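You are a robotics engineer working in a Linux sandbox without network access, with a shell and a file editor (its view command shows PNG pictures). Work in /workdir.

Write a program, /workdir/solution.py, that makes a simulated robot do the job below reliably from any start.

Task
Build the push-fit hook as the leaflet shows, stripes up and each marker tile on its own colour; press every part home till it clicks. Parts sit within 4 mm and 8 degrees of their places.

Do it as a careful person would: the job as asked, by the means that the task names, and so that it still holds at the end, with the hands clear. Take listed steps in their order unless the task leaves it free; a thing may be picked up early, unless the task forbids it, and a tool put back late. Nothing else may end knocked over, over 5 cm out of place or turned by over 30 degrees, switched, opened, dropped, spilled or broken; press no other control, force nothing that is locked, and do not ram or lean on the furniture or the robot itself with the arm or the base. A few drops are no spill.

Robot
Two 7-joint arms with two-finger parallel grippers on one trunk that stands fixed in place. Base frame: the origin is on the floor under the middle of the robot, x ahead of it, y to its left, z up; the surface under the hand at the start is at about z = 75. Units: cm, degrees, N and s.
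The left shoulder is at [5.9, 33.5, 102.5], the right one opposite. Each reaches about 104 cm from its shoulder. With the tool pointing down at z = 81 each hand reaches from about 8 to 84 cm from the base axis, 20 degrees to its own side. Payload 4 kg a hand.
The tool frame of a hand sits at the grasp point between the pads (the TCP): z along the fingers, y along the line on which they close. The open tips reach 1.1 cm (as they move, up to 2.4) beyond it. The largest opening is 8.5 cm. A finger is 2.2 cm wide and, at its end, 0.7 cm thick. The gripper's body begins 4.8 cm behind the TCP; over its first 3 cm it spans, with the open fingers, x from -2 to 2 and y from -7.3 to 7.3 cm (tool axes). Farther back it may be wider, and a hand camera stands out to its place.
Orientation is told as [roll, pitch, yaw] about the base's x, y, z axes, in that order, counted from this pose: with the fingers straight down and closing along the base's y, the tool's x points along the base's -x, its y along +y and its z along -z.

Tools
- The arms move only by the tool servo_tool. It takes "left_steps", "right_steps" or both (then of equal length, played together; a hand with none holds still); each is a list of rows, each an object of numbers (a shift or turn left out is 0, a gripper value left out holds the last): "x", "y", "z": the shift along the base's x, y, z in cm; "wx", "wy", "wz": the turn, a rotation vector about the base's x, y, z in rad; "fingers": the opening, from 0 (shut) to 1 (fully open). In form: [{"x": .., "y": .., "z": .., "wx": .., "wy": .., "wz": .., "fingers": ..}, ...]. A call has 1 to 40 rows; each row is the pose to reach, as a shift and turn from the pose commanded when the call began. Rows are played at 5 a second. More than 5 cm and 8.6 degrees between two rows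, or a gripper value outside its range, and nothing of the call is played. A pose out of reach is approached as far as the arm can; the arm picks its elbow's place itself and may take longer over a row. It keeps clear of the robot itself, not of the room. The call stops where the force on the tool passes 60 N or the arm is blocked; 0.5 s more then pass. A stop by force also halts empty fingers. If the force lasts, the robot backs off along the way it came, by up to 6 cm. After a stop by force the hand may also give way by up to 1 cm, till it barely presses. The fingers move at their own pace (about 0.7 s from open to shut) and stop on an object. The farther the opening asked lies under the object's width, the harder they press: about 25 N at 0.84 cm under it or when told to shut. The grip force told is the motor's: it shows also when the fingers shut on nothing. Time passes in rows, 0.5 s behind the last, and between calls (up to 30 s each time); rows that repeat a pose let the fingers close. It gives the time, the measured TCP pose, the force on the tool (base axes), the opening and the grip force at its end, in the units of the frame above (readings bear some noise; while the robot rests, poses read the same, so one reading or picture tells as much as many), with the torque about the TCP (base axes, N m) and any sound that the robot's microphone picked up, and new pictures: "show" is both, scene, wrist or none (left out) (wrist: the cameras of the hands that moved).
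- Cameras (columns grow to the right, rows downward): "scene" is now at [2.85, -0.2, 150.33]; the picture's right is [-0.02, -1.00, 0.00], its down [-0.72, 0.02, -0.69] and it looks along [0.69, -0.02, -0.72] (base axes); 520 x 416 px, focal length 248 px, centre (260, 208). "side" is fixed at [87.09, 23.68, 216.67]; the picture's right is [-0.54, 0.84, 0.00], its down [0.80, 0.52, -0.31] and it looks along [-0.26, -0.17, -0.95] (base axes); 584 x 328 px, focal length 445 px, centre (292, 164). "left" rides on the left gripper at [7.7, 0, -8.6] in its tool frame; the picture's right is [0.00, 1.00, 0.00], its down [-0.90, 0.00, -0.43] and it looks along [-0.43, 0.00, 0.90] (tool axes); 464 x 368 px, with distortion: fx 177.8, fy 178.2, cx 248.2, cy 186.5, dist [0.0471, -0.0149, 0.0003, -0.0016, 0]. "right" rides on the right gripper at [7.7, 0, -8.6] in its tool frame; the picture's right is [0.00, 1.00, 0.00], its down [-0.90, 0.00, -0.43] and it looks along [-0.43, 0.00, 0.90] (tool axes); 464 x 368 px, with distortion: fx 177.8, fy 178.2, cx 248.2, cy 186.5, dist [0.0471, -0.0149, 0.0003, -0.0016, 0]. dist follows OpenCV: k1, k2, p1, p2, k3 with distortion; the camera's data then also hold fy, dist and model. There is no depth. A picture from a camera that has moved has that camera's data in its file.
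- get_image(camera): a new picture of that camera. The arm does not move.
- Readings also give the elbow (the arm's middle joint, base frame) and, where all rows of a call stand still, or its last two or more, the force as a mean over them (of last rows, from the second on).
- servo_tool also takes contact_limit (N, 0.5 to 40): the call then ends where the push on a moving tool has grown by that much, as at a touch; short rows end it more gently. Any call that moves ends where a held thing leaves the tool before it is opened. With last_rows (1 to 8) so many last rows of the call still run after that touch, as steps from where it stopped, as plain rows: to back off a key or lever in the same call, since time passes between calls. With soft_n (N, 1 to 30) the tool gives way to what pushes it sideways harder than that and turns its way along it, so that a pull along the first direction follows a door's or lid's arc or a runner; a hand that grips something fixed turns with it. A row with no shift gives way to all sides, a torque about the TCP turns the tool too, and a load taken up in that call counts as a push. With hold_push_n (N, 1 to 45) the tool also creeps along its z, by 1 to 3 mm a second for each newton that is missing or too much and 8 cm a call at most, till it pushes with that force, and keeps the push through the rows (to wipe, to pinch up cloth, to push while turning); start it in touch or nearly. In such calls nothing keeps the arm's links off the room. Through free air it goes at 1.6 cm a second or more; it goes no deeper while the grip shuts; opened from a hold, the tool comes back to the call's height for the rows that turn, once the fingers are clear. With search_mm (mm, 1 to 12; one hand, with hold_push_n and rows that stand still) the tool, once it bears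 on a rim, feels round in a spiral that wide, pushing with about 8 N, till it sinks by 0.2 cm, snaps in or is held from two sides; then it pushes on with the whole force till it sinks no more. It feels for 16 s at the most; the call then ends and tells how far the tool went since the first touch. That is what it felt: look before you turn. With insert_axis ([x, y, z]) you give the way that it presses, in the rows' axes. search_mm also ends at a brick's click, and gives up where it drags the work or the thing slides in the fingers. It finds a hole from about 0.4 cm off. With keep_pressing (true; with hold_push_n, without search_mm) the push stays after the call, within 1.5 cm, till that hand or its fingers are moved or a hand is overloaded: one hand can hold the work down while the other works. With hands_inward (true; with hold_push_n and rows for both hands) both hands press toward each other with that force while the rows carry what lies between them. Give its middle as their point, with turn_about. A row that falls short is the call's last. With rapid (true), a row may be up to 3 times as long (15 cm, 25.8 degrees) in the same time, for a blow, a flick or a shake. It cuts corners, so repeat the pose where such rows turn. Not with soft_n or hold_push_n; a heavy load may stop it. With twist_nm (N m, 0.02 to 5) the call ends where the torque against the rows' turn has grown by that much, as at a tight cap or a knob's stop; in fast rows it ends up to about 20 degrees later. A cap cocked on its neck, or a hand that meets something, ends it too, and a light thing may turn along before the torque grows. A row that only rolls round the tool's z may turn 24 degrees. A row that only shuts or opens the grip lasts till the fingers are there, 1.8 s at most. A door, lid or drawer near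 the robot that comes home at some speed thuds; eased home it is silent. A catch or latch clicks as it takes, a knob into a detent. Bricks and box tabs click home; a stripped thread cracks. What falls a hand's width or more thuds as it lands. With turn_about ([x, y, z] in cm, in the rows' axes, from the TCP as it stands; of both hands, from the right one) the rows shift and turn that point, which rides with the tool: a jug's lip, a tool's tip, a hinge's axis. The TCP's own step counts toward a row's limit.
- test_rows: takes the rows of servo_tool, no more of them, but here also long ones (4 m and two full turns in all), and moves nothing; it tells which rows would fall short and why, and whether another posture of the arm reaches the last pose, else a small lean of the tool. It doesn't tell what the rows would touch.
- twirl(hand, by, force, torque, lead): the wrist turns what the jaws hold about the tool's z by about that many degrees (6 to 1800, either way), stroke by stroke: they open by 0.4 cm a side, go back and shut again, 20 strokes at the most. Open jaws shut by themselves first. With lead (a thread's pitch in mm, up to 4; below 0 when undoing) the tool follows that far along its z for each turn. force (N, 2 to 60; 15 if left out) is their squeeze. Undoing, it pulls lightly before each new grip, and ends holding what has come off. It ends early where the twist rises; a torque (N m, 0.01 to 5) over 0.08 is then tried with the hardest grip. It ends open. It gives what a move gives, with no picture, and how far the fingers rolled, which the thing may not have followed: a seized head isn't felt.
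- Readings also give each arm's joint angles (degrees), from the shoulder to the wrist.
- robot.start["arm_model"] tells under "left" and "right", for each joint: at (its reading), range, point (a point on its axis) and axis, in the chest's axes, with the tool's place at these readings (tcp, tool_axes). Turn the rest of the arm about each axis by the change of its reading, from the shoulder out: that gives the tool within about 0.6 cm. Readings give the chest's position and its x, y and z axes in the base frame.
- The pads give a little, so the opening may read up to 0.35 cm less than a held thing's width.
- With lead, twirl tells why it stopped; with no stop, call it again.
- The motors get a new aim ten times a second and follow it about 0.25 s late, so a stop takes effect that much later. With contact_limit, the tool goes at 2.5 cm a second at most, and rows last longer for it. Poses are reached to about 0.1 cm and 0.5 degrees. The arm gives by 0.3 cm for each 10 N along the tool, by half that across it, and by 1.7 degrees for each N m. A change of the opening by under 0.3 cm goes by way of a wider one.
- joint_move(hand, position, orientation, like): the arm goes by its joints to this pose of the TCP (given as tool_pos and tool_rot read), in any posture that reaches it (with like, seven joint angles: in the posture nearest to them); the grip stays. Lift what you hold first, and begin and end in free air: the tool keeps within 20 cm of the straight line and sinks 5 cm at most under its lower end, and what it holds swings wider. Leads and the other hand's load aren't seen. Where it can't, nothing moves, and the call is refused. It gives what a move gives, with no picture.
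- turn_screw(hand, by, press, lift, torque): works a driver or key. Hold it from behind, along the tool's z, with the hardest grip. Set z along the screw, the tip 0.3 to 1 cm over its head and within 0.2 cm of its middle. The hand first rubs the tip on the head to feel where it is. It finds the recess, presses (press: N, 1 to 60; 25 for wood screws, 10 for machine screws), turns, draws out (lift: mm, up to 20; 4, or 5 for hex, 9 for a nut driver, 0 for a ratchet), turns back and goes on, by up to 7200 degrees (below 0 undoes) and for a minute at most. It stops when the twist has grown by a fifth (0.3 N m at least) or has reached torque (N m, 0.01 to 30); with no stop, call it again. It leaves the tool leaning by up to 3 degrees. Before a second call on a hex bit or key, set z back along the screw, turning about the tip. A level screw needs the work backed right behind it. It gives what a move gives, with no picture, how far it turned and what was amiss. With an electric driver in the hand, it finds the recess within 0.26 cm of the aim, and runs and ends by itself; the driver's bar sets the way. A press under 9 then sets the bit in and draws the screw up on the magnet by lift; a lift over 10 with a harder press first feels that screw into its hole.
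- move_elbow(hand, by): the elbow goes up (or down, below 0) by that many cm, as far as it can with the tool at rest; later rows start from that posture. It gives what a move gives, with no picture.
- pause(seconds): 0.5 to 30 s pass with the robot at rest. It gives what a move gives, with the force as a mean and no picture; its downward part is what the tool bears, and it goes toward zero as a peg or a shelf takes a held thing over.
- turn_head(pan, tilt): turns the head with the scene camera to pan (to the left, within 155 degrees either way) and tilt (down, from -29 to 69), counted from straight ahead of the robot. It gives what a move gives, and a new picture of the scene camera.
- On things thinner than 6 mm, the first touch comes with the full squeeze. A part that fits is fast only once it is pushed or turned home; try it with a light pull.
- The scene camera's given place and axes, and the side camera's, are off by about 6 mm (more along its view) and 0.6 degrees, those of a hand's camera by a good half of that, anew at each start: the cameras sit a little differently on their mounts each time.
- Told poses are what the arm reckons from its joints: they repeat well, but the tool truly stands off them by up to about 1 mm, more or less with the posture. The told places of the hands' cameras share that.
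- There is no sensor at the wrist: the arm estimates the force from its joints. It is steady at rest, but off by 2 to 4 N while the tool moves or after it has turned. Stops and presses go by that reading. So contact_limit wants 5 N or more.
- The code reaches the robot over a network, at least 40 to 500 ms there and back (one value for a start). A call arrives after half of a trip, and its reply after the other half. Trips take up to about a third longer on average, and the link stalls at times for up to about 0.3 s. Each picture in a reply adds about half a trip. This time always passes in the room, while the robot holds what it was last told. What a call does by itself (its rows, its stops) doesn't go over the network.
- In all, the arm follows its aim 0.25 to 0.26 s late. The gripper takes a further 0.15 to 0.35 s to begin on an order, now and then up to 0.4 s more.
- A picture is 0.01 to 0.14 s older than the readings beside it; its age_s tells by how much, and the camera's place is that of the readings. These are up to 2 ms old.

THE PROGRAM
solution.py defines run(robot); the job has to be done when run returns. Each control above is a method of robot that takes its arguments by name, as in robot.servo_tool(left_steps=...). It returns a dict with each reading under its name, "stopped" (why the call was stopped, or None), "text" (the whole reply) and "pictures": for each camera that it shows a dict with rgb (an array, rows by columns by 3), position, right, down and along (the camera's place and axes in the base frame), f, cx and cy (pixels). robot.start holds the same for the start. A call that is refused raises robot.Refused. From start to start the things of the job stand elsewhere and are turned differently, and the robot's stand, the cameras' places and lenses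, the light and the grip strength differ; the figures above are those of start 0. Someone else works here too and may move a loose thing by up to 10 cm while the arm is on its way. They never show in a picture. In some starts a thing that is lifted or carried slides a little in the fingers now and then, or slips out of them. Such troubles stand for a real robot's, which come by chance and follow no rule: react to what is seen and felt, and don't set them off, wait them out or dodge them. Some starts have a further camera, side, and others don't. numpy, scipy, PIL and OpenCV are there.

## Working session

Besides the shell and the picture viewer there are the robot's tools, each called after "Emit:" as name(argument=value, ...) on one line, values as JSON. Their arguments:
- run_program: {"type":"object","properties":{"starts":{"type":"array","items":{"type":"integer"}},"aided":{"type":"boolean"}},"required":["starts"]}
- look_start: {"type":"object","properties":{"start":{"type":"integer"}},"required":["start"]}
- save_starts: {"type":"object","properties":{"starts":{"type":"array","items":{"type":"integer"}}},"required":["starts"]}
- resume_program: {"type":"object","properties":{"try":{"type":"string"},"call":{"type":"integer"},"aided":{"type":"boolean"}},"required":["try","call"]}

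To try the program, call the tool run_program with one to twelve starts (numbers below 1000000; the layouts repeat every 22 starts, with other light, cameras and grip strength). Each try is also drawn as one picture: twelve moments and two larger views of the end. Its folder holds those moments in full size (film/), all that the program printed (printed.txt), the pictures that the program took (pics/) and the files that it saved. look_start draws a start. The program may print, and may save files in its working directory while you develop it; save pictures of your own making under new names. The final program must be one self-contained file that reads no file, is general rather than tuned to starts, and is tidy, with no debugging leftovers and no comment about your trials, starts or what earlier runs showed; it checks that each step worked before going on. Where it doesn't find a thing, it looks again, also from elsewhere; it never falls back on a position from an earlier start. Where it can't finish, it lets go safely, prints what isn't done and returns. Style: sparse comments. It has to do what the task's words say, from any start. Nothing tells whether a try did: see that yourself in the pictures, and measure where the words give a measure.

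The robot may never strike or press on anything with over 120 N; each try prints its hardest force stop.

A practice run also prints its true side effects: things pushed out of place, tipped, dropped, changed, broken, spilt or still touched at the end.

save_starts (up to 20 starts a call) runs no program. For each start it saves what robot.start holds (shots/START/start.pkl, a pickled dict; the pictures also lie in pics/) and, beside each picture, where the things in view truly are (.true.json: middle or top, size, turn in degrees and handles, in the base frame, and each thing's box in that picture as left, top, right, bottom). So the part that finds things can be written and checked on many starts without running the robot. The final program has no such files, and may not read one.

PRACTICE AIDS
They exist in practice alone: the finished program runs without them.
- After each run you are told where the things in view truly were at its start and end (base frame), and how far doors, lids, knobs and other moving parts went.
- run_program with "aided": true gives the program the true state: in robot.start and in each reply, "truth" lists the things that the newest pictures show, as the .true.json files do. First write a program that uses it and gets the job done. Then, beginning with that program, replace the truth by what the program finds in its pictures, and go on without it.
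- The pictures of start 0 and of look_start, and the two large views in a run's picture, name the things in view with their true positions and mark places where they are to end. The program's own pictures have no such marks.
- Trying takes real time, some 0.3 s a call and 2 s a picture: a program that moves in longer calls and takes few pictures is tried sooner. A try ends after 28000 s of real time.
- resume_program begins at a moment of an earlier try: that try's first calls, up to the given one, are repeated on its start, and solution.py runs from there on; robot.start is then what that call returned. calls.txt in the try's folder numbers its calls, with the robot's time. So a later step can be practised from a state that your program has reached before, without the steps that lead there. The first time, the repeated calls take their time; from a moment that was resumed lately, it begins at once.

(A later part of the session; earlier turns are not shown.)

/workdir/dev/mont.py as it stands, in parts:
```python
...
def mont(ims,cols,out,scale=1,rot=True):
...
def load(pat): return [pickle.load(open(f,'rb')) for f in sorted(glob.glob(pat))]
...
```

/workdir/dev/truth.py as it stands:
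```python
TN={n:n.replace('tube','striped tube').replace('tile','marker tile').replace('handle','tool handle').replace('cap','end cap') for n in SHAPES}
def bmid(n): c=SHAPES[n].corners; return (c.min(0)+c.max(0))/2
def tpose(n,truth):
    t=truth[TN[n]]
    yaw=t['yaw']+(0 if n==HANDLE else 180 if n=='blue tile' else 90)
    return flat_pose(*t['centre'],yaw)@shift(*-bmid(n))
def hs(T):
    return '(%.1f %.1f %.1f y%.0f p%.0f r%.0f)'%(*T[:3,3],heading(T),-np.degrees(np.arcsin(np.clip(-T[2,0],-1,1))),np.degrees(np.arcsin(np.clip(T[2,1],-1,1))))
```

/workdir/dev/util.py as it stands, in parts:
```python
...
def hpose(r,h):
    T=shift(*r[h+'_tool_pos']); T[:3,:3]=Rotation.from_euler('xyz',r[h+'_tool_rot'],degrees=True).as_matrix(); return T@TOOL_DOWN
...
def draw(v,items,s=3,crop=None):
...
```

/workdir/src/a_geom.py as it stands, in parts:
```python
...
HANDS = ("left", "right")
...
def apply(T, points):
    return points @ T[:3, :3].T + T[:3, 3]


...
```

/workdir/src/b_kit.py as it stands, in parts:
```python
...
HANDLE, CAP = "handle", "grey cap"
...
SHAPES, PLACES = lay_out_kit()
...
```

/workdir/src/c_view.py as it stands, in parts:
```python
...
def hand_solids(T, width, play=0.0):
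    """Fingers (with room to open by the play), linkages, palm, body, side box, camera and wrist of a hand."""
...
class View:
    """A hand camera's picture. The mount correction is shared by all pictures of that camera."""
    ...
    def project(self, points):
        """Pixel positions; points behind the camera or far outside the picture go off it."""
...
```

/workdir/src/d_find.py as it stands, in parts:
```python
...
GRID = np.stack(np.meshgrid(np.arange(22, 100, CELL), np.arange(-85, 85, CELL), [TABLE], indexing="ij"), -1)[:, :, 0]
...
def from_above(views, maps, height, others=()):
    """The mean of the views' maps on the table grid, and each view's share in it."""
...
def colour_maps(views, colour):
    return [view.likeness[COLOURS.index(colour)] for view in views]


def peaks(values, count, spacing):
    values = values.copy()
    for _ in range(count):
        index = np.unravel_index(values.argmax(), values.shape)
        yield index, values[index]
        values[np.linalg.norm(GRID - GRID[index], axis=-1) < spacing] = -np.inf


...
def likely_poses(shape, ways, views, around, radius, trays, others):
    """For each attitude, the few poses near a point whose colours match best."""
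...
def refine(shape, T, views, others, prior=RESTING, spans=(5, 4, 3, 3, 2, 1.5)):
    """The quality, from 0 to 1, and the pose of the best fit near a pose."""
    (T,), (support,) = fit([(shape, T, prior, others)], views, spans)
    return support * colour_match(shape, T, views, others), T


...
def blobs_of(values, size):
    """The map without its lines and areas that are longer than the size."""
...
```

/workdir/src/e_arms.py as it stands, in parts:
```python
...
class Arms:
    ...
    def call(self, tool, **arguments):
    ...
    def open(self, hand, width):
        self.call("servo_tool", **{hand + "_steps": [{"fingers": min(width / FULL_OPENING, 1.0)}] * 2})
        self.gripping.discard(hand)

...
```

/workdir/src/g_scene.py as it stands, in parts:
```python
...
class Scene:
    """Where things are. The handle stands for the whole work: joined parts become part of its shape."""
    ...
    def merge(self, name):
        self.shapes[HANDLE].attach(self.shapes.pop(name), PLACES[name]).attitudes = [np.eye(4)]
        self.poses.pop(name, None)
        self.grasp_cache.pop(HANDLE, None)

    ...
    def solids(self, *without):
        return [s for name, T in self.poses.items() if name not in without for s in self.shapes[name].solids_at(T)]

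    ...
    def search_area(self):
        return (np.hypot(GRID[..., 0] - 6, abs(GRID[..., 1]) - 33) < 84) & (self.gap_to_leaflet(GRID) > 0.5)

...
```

```bash
cd /workdir; cut -c1-150 runs/008_start0/out.txt | sed 's/  */ /g' | grep -v "at grasp\|set down" | awk 'NR<62' 
```

```text
[23 27s] calibrated left [0.88 0.89 0.87 0.86 0.81] [ 0.15 0.14 -0.19]
[23 27s] calibrated right [0.77 0.72] [0.09 0.24 0.22]
[23 27s] sighting red tee 0.33 (65.0 -30.5 76.8 y179 p-0 r-0) ERR [-1.93 0.07 0. ] y-179.0 t0/90
[29 46s] inspected red tee 0.73 (69.6 -30.6 76.8 y-2 p-0 r-0) ERR [0.1 0.02 0. ] y0.4 t0/90
[29 46s] sighting blue tile 0.64 (38.4 -45.9 76.8 y21 p-0 r-0) ERR [ 0. -0.04 0. ] y0.2 t0/0
[29 46s] sighting green tile 0.56 (54.8 -10.5 76.8 y72 p-0 r0) ERR [ 0.03 -0.05 0. ] y-89.8 t0/0
[29 46s] sighting red tile 0.83 (41.5 -22.4 76.8 y71 p-0 r-0) ERR [ 0.05 -0.08 0. ] y90.0 t0/0
[29 46s] sighting handle 0.61 (56.7 -23.2 76.4 y-11 p-0 r-0) ERR [-0.05 -0.21 0. ] y2.6 t0/0
[29 46s] sighting black elbow 0.69 (59.7 -43.6 76.8 y-2 p-0 r-0) ERR [ 0.04 -0.01 -0. ] y-1.2 t0/90
[29 46s] sighting grey cap 0.62 (56.1 43.8 76.8 y-15 p0 r0) ERR [ 0.04 -0.15 -0. ] y0.9 t0/90
[29 46s] ===== orange tube
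[29 46s] site (59.0 17.0 76.4 y90 p0 r0)
[37 65s] inspected green tile 0.81 (54.9 -10.5 76.8 y72 p0 r-0) ERR [ 0.06 -0.08 0. ] y-90.0 t0/0
[37 65s] carry green tile right (54.9 -10.5 78.1 y-108 p0 r0) (48.5 2.0 78.1 y-90 p-0 r0)
[41 74s] tracked green tile 0.75 [0.01 0.39] ERR [ 0.06 -0.09 0. ] y-0.3 t0/0
[46 82s] in hand green tile 0.67 1 [-0.03 0.03 0.08] [-0.01 0.9 0.01] ERR [-0. -0.16 -0.1 ] y-0.3 t1/1
[60 107s] inspected red tile 0.94 (41.4 -22.4 76.8 y71 p0 r0) ERR [ 0.05 -0.09 0. ] y90.2 t0/0
[60 107s] carry red tile right (41.8 -22.5 78.1 y-19 p15 r0) (41.8 -28.2 78.1 y-30 p15 r0)
[65 121s] tracked red tile 0.83 [0.07 0.24] ERR [ 0.12 -0.06 0. ] y0.0 t0/0
[70 129s] in hand red tile 0.84 1 [-0.17 0.02 0.15] [ 0.01 0.06 -0.02] ERR [ 0.15 -0.08 -0.17] y0.1 t0/0
[74 135s] carry handle right (49.4 -21.7 77.7 y169 p-0 r0) (59.0 9.5 77.7 y-90 p0 r0)
[78 148s] tracked handle 0.86 [0.07 2.9 ] ERR [ 0.03 -0.03 0. ] y-0.3 t0/0
[83 158s] in hand handle 0.90 1 [-0.19 0.13 0.02] [ 0.01 -0.22 0.06] ERR [ 0.05 -0.01 -0. ] y-0.3 t0/0
[87 166s] carry orange tube left (67.5 40.6 78.1 y164 p-0 r-0) (59.0 0.5 77.7 y-90 p0 r0)
[90 171s] tracked orange tube 0.77 [0.09 0.05] ERR [-0.03 -0.07 -0. ] y0.3 t0/90
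[97 188s] in hand orange tube 0.62 1 [-0.26 0.1 1.27] [ 0.08 1.02 -0.14] ERR [ 0.1 -0.29 0.03] y-0.2 t1/89
[99 191s] * servo_tool stopped in row 8 (left hand): the force on the tool changed by as much as was asked; the commanded pose now lies on the row's
[101 194s] join left (59.0 13.2 77.7 y-90 p0 r0) (59.0 -4.3 77.7 y90 p-0 r0)
[105 200s] tracked handle 0.89 [0.09 0.11] ERR [ 0.01 -0.14 0. ] y-0.1 t0/0
[110 216s] tracked orange tube 0.76 [0.26 0.3 ] ERR [ 0. 0.01 -0. ] y0.3 t0/90
[110 216s] tracked handle 0.62 [0.15 0.05] ERR [-0.03 -0.01 0. ] y-0.2 t0/0
[113 220s] gripped 0.53 [-0.08 -0.04 0.01] 0.01 ERR [ 0.01 -0.22 0.01] y-0.3 t0/90
[115 223s] advance 1.70 0.72 False [-1.1 -0.6 2.7] [-1.9 4.9 1.5]
[116 225s] * servo_tool None snap
[116 225s] advance 1.60 0.26 True [ 1.7 -7.5 3.3] [-1.1 11.1 0.8]
[117 226s] advance -1.50 0.24 True [3.1 3.9 4.3] [-1.8 1.5 -2.7]
[120 231s] ===== red tee
[120 231s] carry red tee right (67.1 -30.6 78.1 y178 p-0 r0) (58.9 -7.7 77.7 y-90 p-0 r-0)
[126 252s] tracked red tee 0.62 [0.04 0.03] ERR [0.07 0.04 0. ] y0.4 t0/90
[130 262s] * servo_tool stopped in row 15 (right hand): the held thing left the tool; the commanded pose is now the measured one None
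[130 262s] SETBACK red tee the right fingers are 0.0 cm apart instead of 2.8
[149 290s] sighting red tee 0.63 (60.9 -13.7 76.4 y49 p-0 r-0) ERR [-0.01 0.01 -0. ] y-0.0 t0/90
[156 300s] inspected red tee 0.71 (61.0 -13.7 76.4 y49 p-0 r0) ERR [ 0.02 0. -0. ] y0.2 t0/90
[156 300s] ===== red tee
[156 300s] carry red tee right (60.1 -14.7 77.7 y-131 p-0 r-0) (58.9 -6.6 77.7 y-90 p-0 r-0)
[160 310s] tracked red tee 0.60 [0.03 0.16] ERR [-0. -0.02 -0. ] y0.0 t0/90
[165 319s] in hand red tee 0.47 18 [ 0. 0.07 -0.04] [ 0.02 0.74 -0.05] ERR [ 0. -0.07 0.06] y-0.1 t1/90
[169 326s] join left (59.0 8.3 77.7 y-90 p-0 r-0) (58.9 -8.9 77.7 y90 p0 r0)
[174 345s] tracked handle 0.91 [0.07 0.11] ERR [ 0.02 -0.1 0. ] y-0.3 t0/0
[179 361s] tracked red tee 0.71 [0.05 0.28] ERR [0.03 0.01 0. ] y0.1 t0/90
[179 361s] tracked handle 0.59 [0.07 0.14] ERR [ 0.07 -0.16 0. ] y-0.1 t0/0
[182 366s] gripped 0.52 [ 0.12 -0.06 -0.07] -0.01 ERR [ 0.04 0.12 -0.1 ] y-0.0 t0/90
[184 369s] advance 1.70 0.68 False [-0.9 0.1 0.4] [1.5 1.3 1. ]
[185 371s] * servo_tool None snap
[185 371s] advance 1.60 -0.23 True [-1.4 -4.5 0.9] [1.5 3.2 1.4]
[186 373s] advance -1.50 -0.22 True [-0.8 6.3 -0.3] [ 0.3 -4.1 -0.8]
[189 378s] ===== purple tube
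[189 378s] carry purple tube left (66.9 34.1 78.1 y165 p-0 r-0) (59.0 -12.6 77.7 y-90 p-0 r-0)
[195 400s] tracked purple tube 0.74 [0.04 0.15] ERR [-0.01 -0.08 -0. ] y-0.0 t0/90
[200 410s] in hand purple tube 0.58 1 [-0.12 0.09 -0.01] [ 0.03 -0.8 0.11] ERR [ 0.05 -0.07 -0.01] y-0.5 t1/90
[204 418s] join left (59.1 4.4 77.7 y-90 p-0 r-0) (59.0 -12.6 77.7 y90 p0 r0)
```

View /workdir/runs/008_start0/film.png

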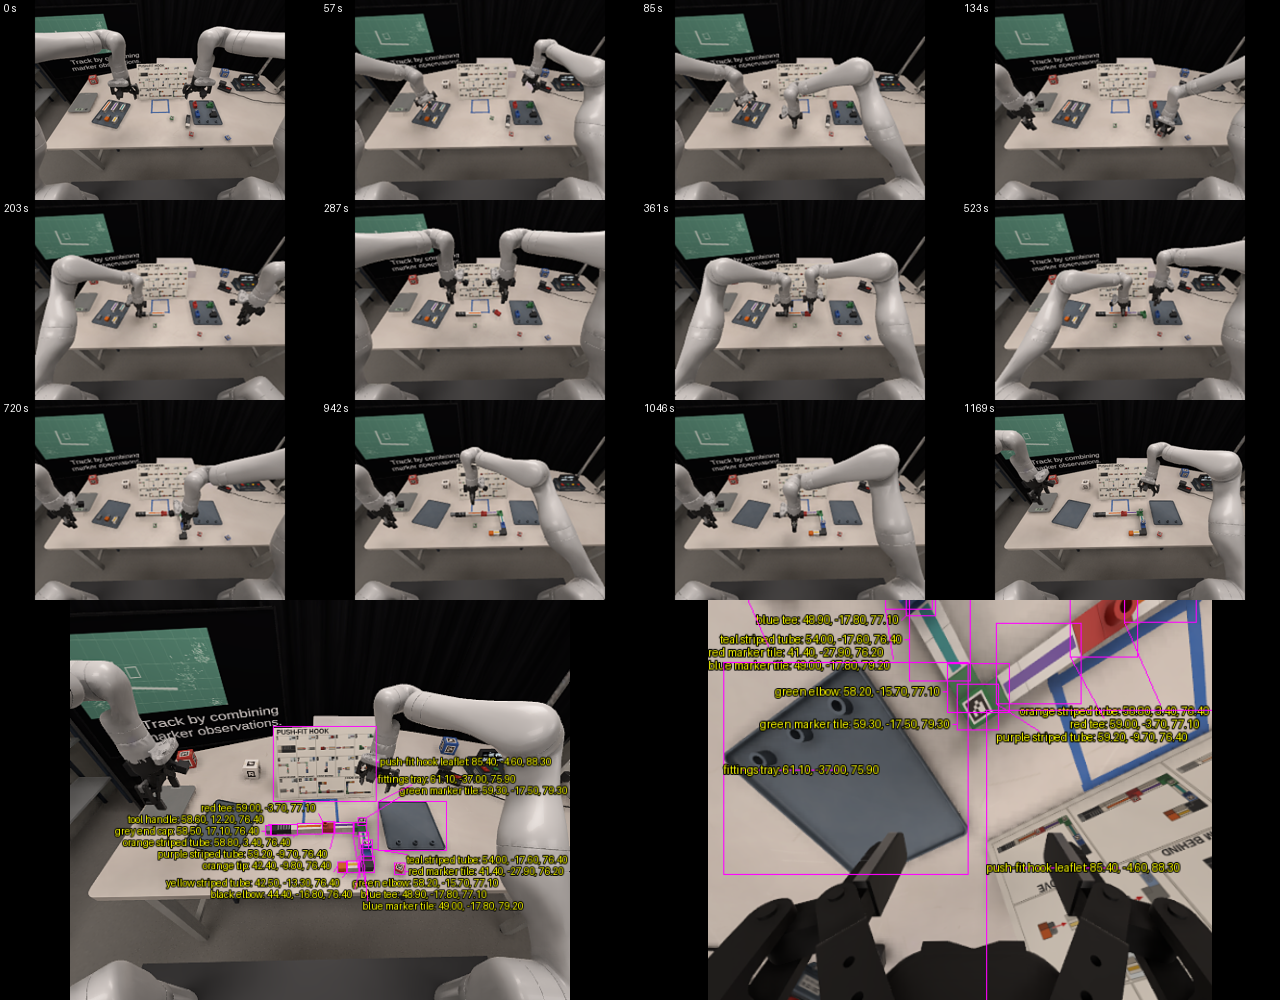

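```bash
cd /workdir && cut -c1-130 runs/008_start0/out.txt | sed 's/  */ /g' | awk 'NR>=62' > tmp/x.txt; sed '/===== blue tile/,$d' tmp/x.txt | grep  "====\|advance\|gripped\|REF\|stopped\|in hand" | cut -c1-110; sed -n '/===== blue tile/,$p' tmp/x.txt; grep "at grasp" runs/008_start0/out.txt | cut -d']' -f2- | sed 's/at grasp//' | head -12 | tr '\n' ' '
```

```text
[182 366s] gripped 0.52 [ 0.12 -0.06 -0.07] -0.01 ERR [ 0.04 0.12 -0.1 ] y-0.0 t0/90
[184 369s] advance 1.70 0.68 False [-0.9 0.1 0.4] [1.5 1.3 1. ]
[185 371s] advance 1.60 -0.23 True [-1.4 -4.5 0.9] [1.5 3.2 1.4]
[186 373s] advance -1.50 -0.22 True [-0.8 6.3 -0.3] [ 0.3 -4.1 -0.8]
[189 378s] ===== purple tube
[200 410s] in hand purple tube 0.58 1 [-0.12 0.09 -0.01] [ 0.03 -0.8 0.11] ERR [ 0.05 -0.07 -0.01] y-0.5 t1/90
[216 445s] gripped 0.71 [-0.04 -0.09 -0.02] -0.06 ERR [ 0.07 -0.01 -0. ] y-0.2 t0/90
[218 448s] advance 1.70 0.71 False [ 0.3 1.3 -0.5] [ 0.8 -1.1 0.4]
[219 449s] advance 1.60 0.04 True [-1.8 -6.1 2.1] [0.2 4. 1. ]
[220 451s] advance -1.50 0.04 True [-1.8 4.5 0.7] [ 0. -3.4 0.8]
[223 455s] ===== green elbow
[234 482s] in hand green elbow 0.57 1 [0. 0.06 0.12] [-0.14 -0.52 0.1 ] ERR [-0.06 0.04 -0.08] y0.7 t1/90
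[251 530s] gripped 0.53 [ 0.14 -0.04 -0.07] 0.03 ERR [ 0.05 0.11 -0. ] y-0.6 t0/90
[253 532s] advance 1.70 0.61 False [ 0.3 -0.7 -0.7] [0.2 0.3 4.2]
[254 534s] advance 1.60 0.02 True [ 1. -8.7 0.6] [-0.8 5.8 3.5]
[255 535s] advance -1.50 0.01 True [1.8 3.3 1.4] [-0.2 -2.8 2.4]
[258 540s] ===== teal tube
[269 571s] in hand teal tube 0.54 1 [-0.09 0.08 0.15] [ 0.02 -0.94 -0.08] ERR [-0.01 -0.12 -0.08] y0.2 t1/90
[285 604s] gripped 0.58 [ 0.08 -0.01 -0.01] 0.06 ERR [ 0.11 -0.02 0. ] y-0.2 t0/90
[287 607s] advance 1.70 0.60 False [ 0.5 -0.2 0.5] [ 0.3 0.2 -0.7]
[288 608s] advance 1.60 0.02 True [-3.9 0.3 0.8] [ 5.5 -1.1 -0.4]
[289 610s] advance -1.50 0.02 True [4.7 0. 0.3] [-1.4 -1. 1. ]
[292 614s] ===== blue tee
[303 646s] in hand blue tee 0.43 18 [-0.05 0.03 0.09] [ 0.02 0.04 -0.07] ERR [-0.01 0.03 0.01] y0.2 t0/90
[317 674s] gripped 0.75 [ 0.03 -0.01 -0.01] 0.01 ERR [-0.03 -0.02 -0. ] y-0.1 t0/90
[319 676s] advance 1.70 0.59 False [-0.3 0.9 0.5] [-0.8 0.6 3.3]
[320 678s] advance 1.60 0.01 True [-10.1 2.8 0.8] [ 7. -0.2 2. ]
[321 680s] advance -1.50 0.00 True [ 3.9 0.1 -0.8] [-4.9 1.1 2.8]
[324 685s] ===== black elbow
[335 710s] in hand black elbow 0.70 1 [-0.19 0.08 0.13] [-0.02 -0.71 0.03] ERR [ 0.05 -0.12 -0.09] y0.4 t1/90
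[351 743s] gripped 0.77 [ 0.04 0.01 -0.05] -0.00 ERR [-0.01 0.01 0. ] y-0.4 t0/90
[353 746s] advance 1.70 0.64 False [-1.3 -0.8 1.7] [ 2.4 -0.2 -0.2]
[354 748s] advance 1.60 0.08 True [-8.5 1.2 3.7] [10.5 -1. -0.3]
[355 749s] advance -1.50 0.07 True [ 4.7 -2. 0.5] [-0.2 1.6 0.6]
[358 753s] ===== yellow tube
[369 779s] in hand yellow tube 0.54 1 [-0.08 -0.08 0.08] [ 0. -0.61 -0.02] ERR [ 0.04 0.05 -0.08] y-0.3 t1/90
[386 817s] gripped 0.57 [ 0.01 0.03 -0.03] -0.02 ERR [ 0.02 -0.08 -0. ] y0.3 t0/90
[388 820s] advance 1.70 0.66 False [ 0.3 1.2 -0.3] [-2. 1.8 1.3]
[389 822s] advance 1.60 -0.03 True [-2.1 6.9 2.7] [-1.9 -4.1 1.2]
[390 823s] advance -1.50 0.06 True [ 0.5 -5.3 -0.8] [-5. 5.2 0. ]
[393 827s] ===== orange tip
[404 850s] in hand orange tip 0.53 1 [-0.13 -0.08 0.11] [-0. 1.02 -0. ] ERR [ 0.04 0.01 -0.14] y0.0 t1/91
[421 887s] gripped 0.53 [ 0.06 0.05 -0.11] 0.01 ERR [ 0.03 -0.09 -0. ] y-0.2 t0/90
[423 890s] advance 1.70 0.97 False [-2.7 3.4 0.3] [ 2.5 -4. -0.4]
[424 891s] advance 1.60 0.38 False [-1.4 11. 4.3] [ 3.9 -9.9 -0.5]
[425 892s] advance 0.70 -0.09 True [-3.9 11.9 3.3] [ 4. -11.4 -0.7]
[426 894s] advance -1.50 -0.06 True [-1.3 -0.8 -2.4] [ 2.7 -3.6 0. ]
[429 899s] ===== grey cap
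[440 921s] in hand grey cap 0.50 8 [-0.61 -0.09 0.63] [ 0. -5.75 -0. ] ERR [ 0.08 0.42 -0.56] y-0.1 t6/90
[457 964s] gripped 0.53 [0.07 0.09 0. ] -0.00 ERR [ 0.11 -0.07 0. ] y-0.3 t0/90
[459 967s] advance 1.70 0.58 False [ 0. 0.5 -1.2] [ 1.5 -3.7 -0.5]
[460 969s] advance 1.60 0.23 False [-1.3 8.5 0.2] [ 0.6 -9.6 0.8]
[461 970s] advance 0.70 0.15 True [ 1.1 14. 0.1] [ 0.2 -12.1 1.5]
[462 972s] advance -1.50 0.17 True [2. 1.6 0.2] [ 0.1 -6.7 1.4]
[465 976s] ===== blue tile
[475 998s] inspected blue tile 0.83 (38.4 -45.9 76.8 y21 p-0 r0) ERR [ 0.02 0.01 -0. ] y0.1 t0/0
[475 998s] carry blue tile right (38.7 -45.8 78.1 y-159 p-15 r-0) (49.1 -17.6 81.1 y-89 p-15 r-0)
[479 1008s] tracked blue tile 0.76 [0.03 0.19] ERR [-0.01 -0.01 -0. ] y-0.1 t0/0
[480 1011s] at grasp [-0.07 0.05 -0.03] 0.52
[484 1017s] in hand blue tile 0.66 1 [-0.06 0.07 0.12] [-0. -0.52 -0. ] ERR [ 0.02 -0.15 0.01] y0.3 t1/0
[486 1019s] tracked handle 0.76 [0.2 0.21] ERR [-0.02 -0.02 0. ] y-0.4 t0/0
[486 1019s] in hand blue tile 0.67 1 [-0.05 -0.03 0.02] [-0. -0.01 -0.01] ERR [ 0.03 -0.17 -0.09] y-0.7 t1/0
[488 1022s] * servo_tool stopped in row 6 (right hand): the force on the tool changed by as much as was asked; the commanded pos
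[488 1022s] peg [0.02 0.02 1.09] False [-0.8 1. 0.7]
[490 1025s] * servo_tool stopped in row 6 (right hand): the force on the tool changed by as much as was asked; the commanded pos
[490 1025s] peg [0.15 0.01 1.09] False [-0.5 -0.9 1. ]
[492 1028s] * servo_tool stopped in row 6 (right hand): the force on the tool changed by as much as was asked; the commanded pos
[492 1028s] peg [0.08 0.14 1.09] False [ 0.2 -0.6 -0.5]
[494 1030s] * servo_tool stopped in row 6 (right hand): the force on the tool changed by as much as was asked; the commanded pos
[494 1030s] peg [-0.04 0.1 1.11] False [ 0.5 -0.9 1.6]
[496 1033s] * servo_tool stopped in row 5 (right hand): the force on the tool changed by as much as was asked; the commanded pos
[496 1033s] peg [-0.1 0.02 1.1 ] False [0.3 0.1 1. ]
[498 1036s] peg [-0.11 -0.1 0.68] False [-0.3 0.2 0.5]
[499 1038s] * servo_tool None snap
[499 1038s] press [-0.12 -0.13 -0.1 ] True [-0.4 -1.1 5.8]
[501 1041s] ===== green tile
[509 1050s] inspected green tile 0.78 (48.5 2.1 76.8 y0 p0 r-0) ERR [ 0.01 -0.07 0. ] y-179.8 t0/0
[509 1050s] carry green tile right (48.5 2.1 78.1 y-180 p0 r0) (59.4 -17.5 81.2 y92 p0 r0)
[513 1059s] tracked green tile 0.76 [0.02 0.11] ERR [ 0. -0.06 0. ] y0.1 t0/0
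[514 1062s] at grasp [ 0.05 0. -0. ] 0.13
[518 1069s] in hand green tile 0.55 2 [-0.02 -0.08 0.32] [-0. -8.57 0. ] ERR [ 0.05 0.08 -0.05] y-0.4 t8/0
[520 1070s] tracked handle 0.72 [0.09 0.28] ERR [ 0.05 -0.12 0. ] y0.4 t0/0
[520 1070s] in hand green tile 0.57 1 [-0.15 0.02 0.07] [ 0. -0.16 -0. ] ERR [ 0.02 0.2 -0.19] y-0.4 t0/9
[522 1074s] peg [0.07 0.03 0.95] False [-1.7 -0.2 3.3]
[524 1076s] * servo_tool stopped in row 5 (right hand): the force on the tool changed by as much as was asked; the commanded pos
[524 1076s] peg [0.2 0.06 0.97] False [ 0.2 -0.5 1.4]
[526 1079s] peg [0.04 0.14 0.91] False [-0.7 -0.8 3.3]
[528 1082s] peg [-0.01 0.16 0.93] False [-0.6 -0.6 4.5]
[530 1084s] peg [-0.04 -0.01 0.97] False [-1.3 -0.8 3.1]
[532 1087s] peg [-0.03 -0.11 0.97] False [-0.8 0.1 3.7]
[534 1090s] * servo_tool stopped in row 5 (right hand): the force on the tool changed by as much as was asked; the commanded pos
[534 1090s] peg [ 0.08 -0.11 0.98] False [0.3 0.6 1. ]
[536 1092s] * servo_tool stopped in row 5 (right hand): the force on the tool changed by as much as was asked; the commanded pos
[536 1092s] peg [ 0.26 -0.01 0.99] False [1.2 0.9 2.2]
[538 1096s] * servo_tool stopped in row 6 (right hand): the force on the tool changed by as much as was asked; the commanded pos
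[538 1096s] peg [0.17 0.14 0.95] False [-0.4 0.9 1.3]
[540 1098s] peg [0.04 0.27 0.68] False [0.2 0.8 0.5]
[541 1100s] press [0.05 0.26 0.05] False [-1.3 -0.6 6.9]
[542 1101s] press [0.06 0.27 0.04] False [-2.8 -0.9 10.4]
[543 1102s] press [0.06 0.27 0.04] False [-2.8 -1.4 14.7]
[543 1102s] SETBACK green tile the tile did not click home
[544 1103s] * servo_tool stopped in row 2 (right hand): the force on the tool changed by as much as was asked; the commanded pos
[563 1139s] sighting green tile 0.28 (60.1 -18.9 76.5 y17 p0 r48) ERR [ 0.65 -0.93 -3.2 ] y-74.9 t48/0
[570 1152s] inspected green tile 0.29 (58.5 -16.9 76.5 y82 p0 r48) ERR [-1.27 0.66 -3.2 ] y-10.3 t48/0
[570 1152s] sighting green tile 0.26 (60.1 -17.8 76.4 y-57 p-0 r90) ERR [ 0.7 0.33 -2.9 ] y-148.6 t90/0
[576 1158s] inspected green tile 0.46 (58.5 -16.8 76.2 y116 p5 r71) ERR [-1.41 0.63 -3.34] y23.7 t71/0
[576 1158s] ===== green tile
[582 1165s] inspected green tile 0.53 (59.7 -17.8 76.8 y1 p-0 r-0) ERR [ 0.39 -0.35 -3.1 ] y-91.1 t0/0
[582 1165s] SETBACK green tile no hand can move the green tile from where it lies
  [-0.01 -0.01 -0.03] 0.32   [ 0.05 -0.02 -0.05] 0.44   [ 0.07 -0.01 -0.  ] 0.37   [-0.01 -0.05  0.03] 0.45   [-0.    0.03 -0.04] 0.46   [0.05 0.02 0.02] 0.20   [-0.02  0.05 -0.01] 0.22   [-0.07  0.02 -0.  ] 0.11   [ 0.03 -0.04 -0.02] 0.27   [ 0.04 -0.04 -0.05] 0.28   [0.02 0.05 0.09] 0.15   [-0.03 -0.03  0.03] 0.14 
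```

```bash
cd /workdir && cat >> dev/util.py <<'E'
class Log:
    def __init__(s,run):
        s.__dict__.update(pickle.load(open('/workdir/runs/%s/log.pkl'%run,'rb')))
    def view(s,n):
        p=s.pics[n]; r=p['read']
        v=View(dict(p['pic'],rgb=cv2.imdecode(p['png'],1)),s.mounts[p['cam']],[x for h in HANDS for x in hand_solids(hpose(r,h),min(8.5,max(0,r[h+'_gripper_width'])))])
        v.cam=p['cam']; v.hand=hpose(r,p['cam']); v.truth=p['truth']; v.poses=p['poses']; v.built=p['built']; return v
    def scene(s,n):
        S=Scene(); p=s.pics[n]
        for b in p['built'][1:]: S.merge(b)
        S.poses=dict(p['poses']); S.trays=s.trays; S.leaflet=s.leaflet; S.room=s.room; return S
E
cat > dev/show.py <<'E'
from util import *
# show.py run:call[:k] ... draws the k-th logged fit at that call
I=[];L={}
for a in sys.argv[1:]:
    r,n,*k=a.split(':'); n=int(n); l=L.setdefault(r,None) or Log(r); L[r]=l
    f=[f for f in l.fits if f[0]==n][int(k[0]) if k else -1]; name,T=f[2]; v=l.view(n); S=l.scene(n)
    c=apply(T,S.shapes[name].middle); s=5 if name!=HANDLE else 2
    I.append(draw(v,[(S.shapes[name],T,S.solids(name))],s,(c,200)))
mont(I,min(4,len(I)),'/workdir/tmp/a.png',1,False)
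E
R=008_start0; python dev/show.py $R:46 $R:70 $R:486 $R:518 $R:440 $R:303 $R:513 $R:479; grep "^488 \|^544 " runs/008_start0/raw.txt | cut -c1-700
```

```text
488 servo_tool {'right_steps': (6, {'x': 0.01, 'y': -0.0, 'z': -0.85, 'wx': -0.0, 'wy': 0.0, 'wz': -0.0}), 'contact_limit': 6} => clock: 1022.1 | left_tool_pos: [40.04, 45.99, 94.97] | left_tool_rot: [0.1, 0.1, 120.2] | left_wrist_force: [0.4, 1.1, 0.8] | left_wrist_torque: [-0.12, -0.09, -0.19] | left_gripper_width: 4.4 | left_gripper_force: 0.0 | left_joint angles: [-64.7, 24.8, -59.4, 108.0, 24.3, 61.1, 55.2] | left_elbow: [12.59, 48.93, 140.89] | right_tool_pos: [49.09, -17.3, 82.33] | right_tool_rot: [0.1, -14.4, -88.3] | right_wrist_force: [-0.8, 1.0, 0.7] | right_wrist_torque: [-0.23, -0.03, 0.09] | right_gripper_width: 2.81 | right_gripper_force: 24.7 | right_joint angles: [-0.9, 51.
544 servo_tool {'right_steps': (8, {'x': 0.0, 'y': 0.0, 'z': -3.48, 'wx': 0.0, 'wy': 0.0, 'wz': 0.0}), 'contact_limit': 7} => clock: 1103.1 | left_tool_pos: [40.04, 45.99, 94.97] | left_tool_rot: [0.1, 0.1, 120.2] | left_wrist_force: [-1.4, -0.7, 0.8] | left_wrist_torque: [0.07, -0.4, -0.13] | left_gripper_width: 4.4 | left_gripper_force: 0.0 | left_joint angles: [-64.7, 24.8, -59.4, 108.0, 24.3, 61.1, 55.3] | left_elbow: [12.6, 48.9, 140.9] | right_tool_pos: [59.32, -17.14, 81.61] | right_tool_rot: [-0.3, 8.9, 91.2] | right_wrist_force: [-0.8, 0.0, 0.2] | right_wrist_torque: [0.07, 0.02, 0.0] | right_gripper_width: 2.81 | right_gripper_force: 24.9 | right_joint angles: [18.6, 48.5, -4.7, 77
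```

View /workdir/tmp/a.png

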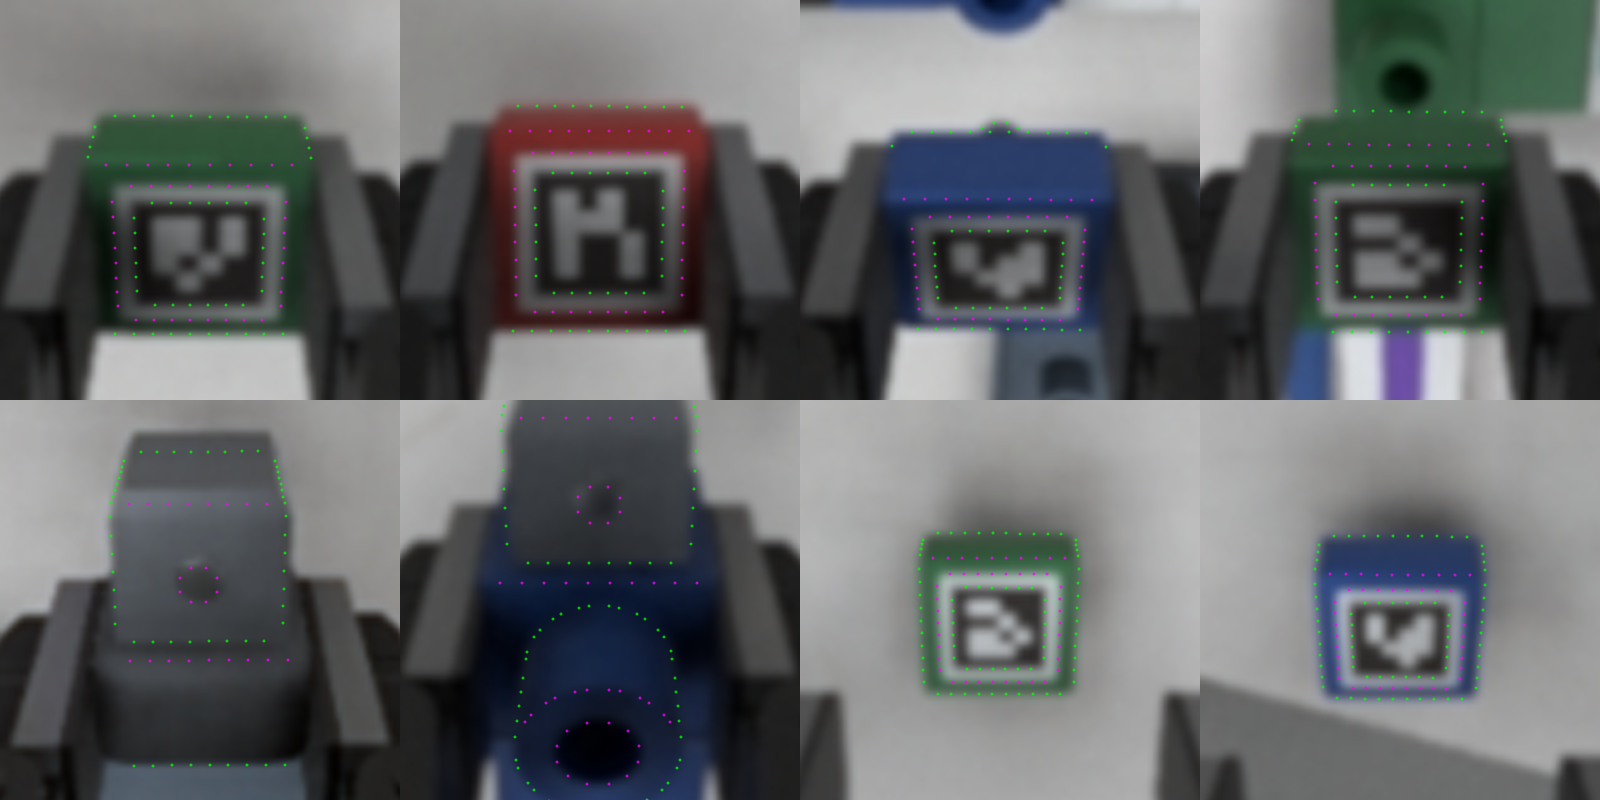

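```bash
cd /workdir
cat > dev/t8.py <<'E'
from util import *
l=Log('008_start0'); ns=[n for n in l.pics if n<=23]; V=[l.view(n) for n in ns]; S=l.scene(41); n='red tee'; sh=SHAPES[n]; o=S.solids(n); T0=S.poses[n]
val,shares=from_above(V,colour_maps(V,'red'),2.9,o); b=blobs_of(val,10.6)*S.search_area()
(i,j),_=next(peaks(b,1,3)); ks=np.argsort(-shares[:,i,j])[:3]; vs=[V[k] for k in ks]; print(GRID[i,j],ks,refine(sh,T0,vs,o)[0])
P=likely_poses(sh,sh.attitudes[:1],vs,GRID[i,j],3,S.trays,o)
for T in P: q,U=refine(sh,T,vs,o); print(hs(T),q,hs(U))
I=[]
for v in vs:
    c=tuple(map(float,v.project(T0[:3,3]))); I+=[cv2.getRectSubPix(x,(110,110),c) for x in (np.clip(v.rgb*200,0,255).astype(np.uint8),(np.dstack([colour_maps([v],k)[0] for k in('red','grey','slate')])*255).astype(np.uint8))]
mont(I,6,'tmp/a.png',2,False)
import collections,re
t=0;D=collections.Counter();N=collections.Counter()
for x in open('runs/008_start0/raw.txt'):
    m=re.search(r'clock: ([\d.]+)',x)
    if m: k=x.split()[1]+('C' if 'contact_limit' in x else '')+('G' if "(2, {'fingers" in x else ''); D[k]+=float(m[1])-t; N[k]+=1; t=float(m[1])
print({k:(N[k],round(D[k])) for k in D})
E
python dev/t8.py
```

```text
[ 67.  -30.5  75. ] [11  9 13] 0.7515998920794033
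(69.8 -30.4 76.8 y-10 p0 r0) 0.2556033421084458 (69.7 -30.4 76.8 y-11 p-0 r-0)
(64.8 -30.5 76.8 y180 p0 r0) 0.32564096567240086 (65.0 -30.5 76.8 y179 p-0 r-0)
(68.9 -28.5 76.8 y40 p0 r0) 0.1365227986744039 (68.9 -28.5 76.8 y40 p0 r-0)
(69.2 -31.9 76.8 y-60 p0 r0) 0.14456475939759486 (69.1 -32.0 76.8 y-61 p-0 r0)
{'servo_tool': (236, 435), 'joint_move': (63, 403), 'servo_toolC': (92, 216), 'servo_toolG': (72, 115)}
```

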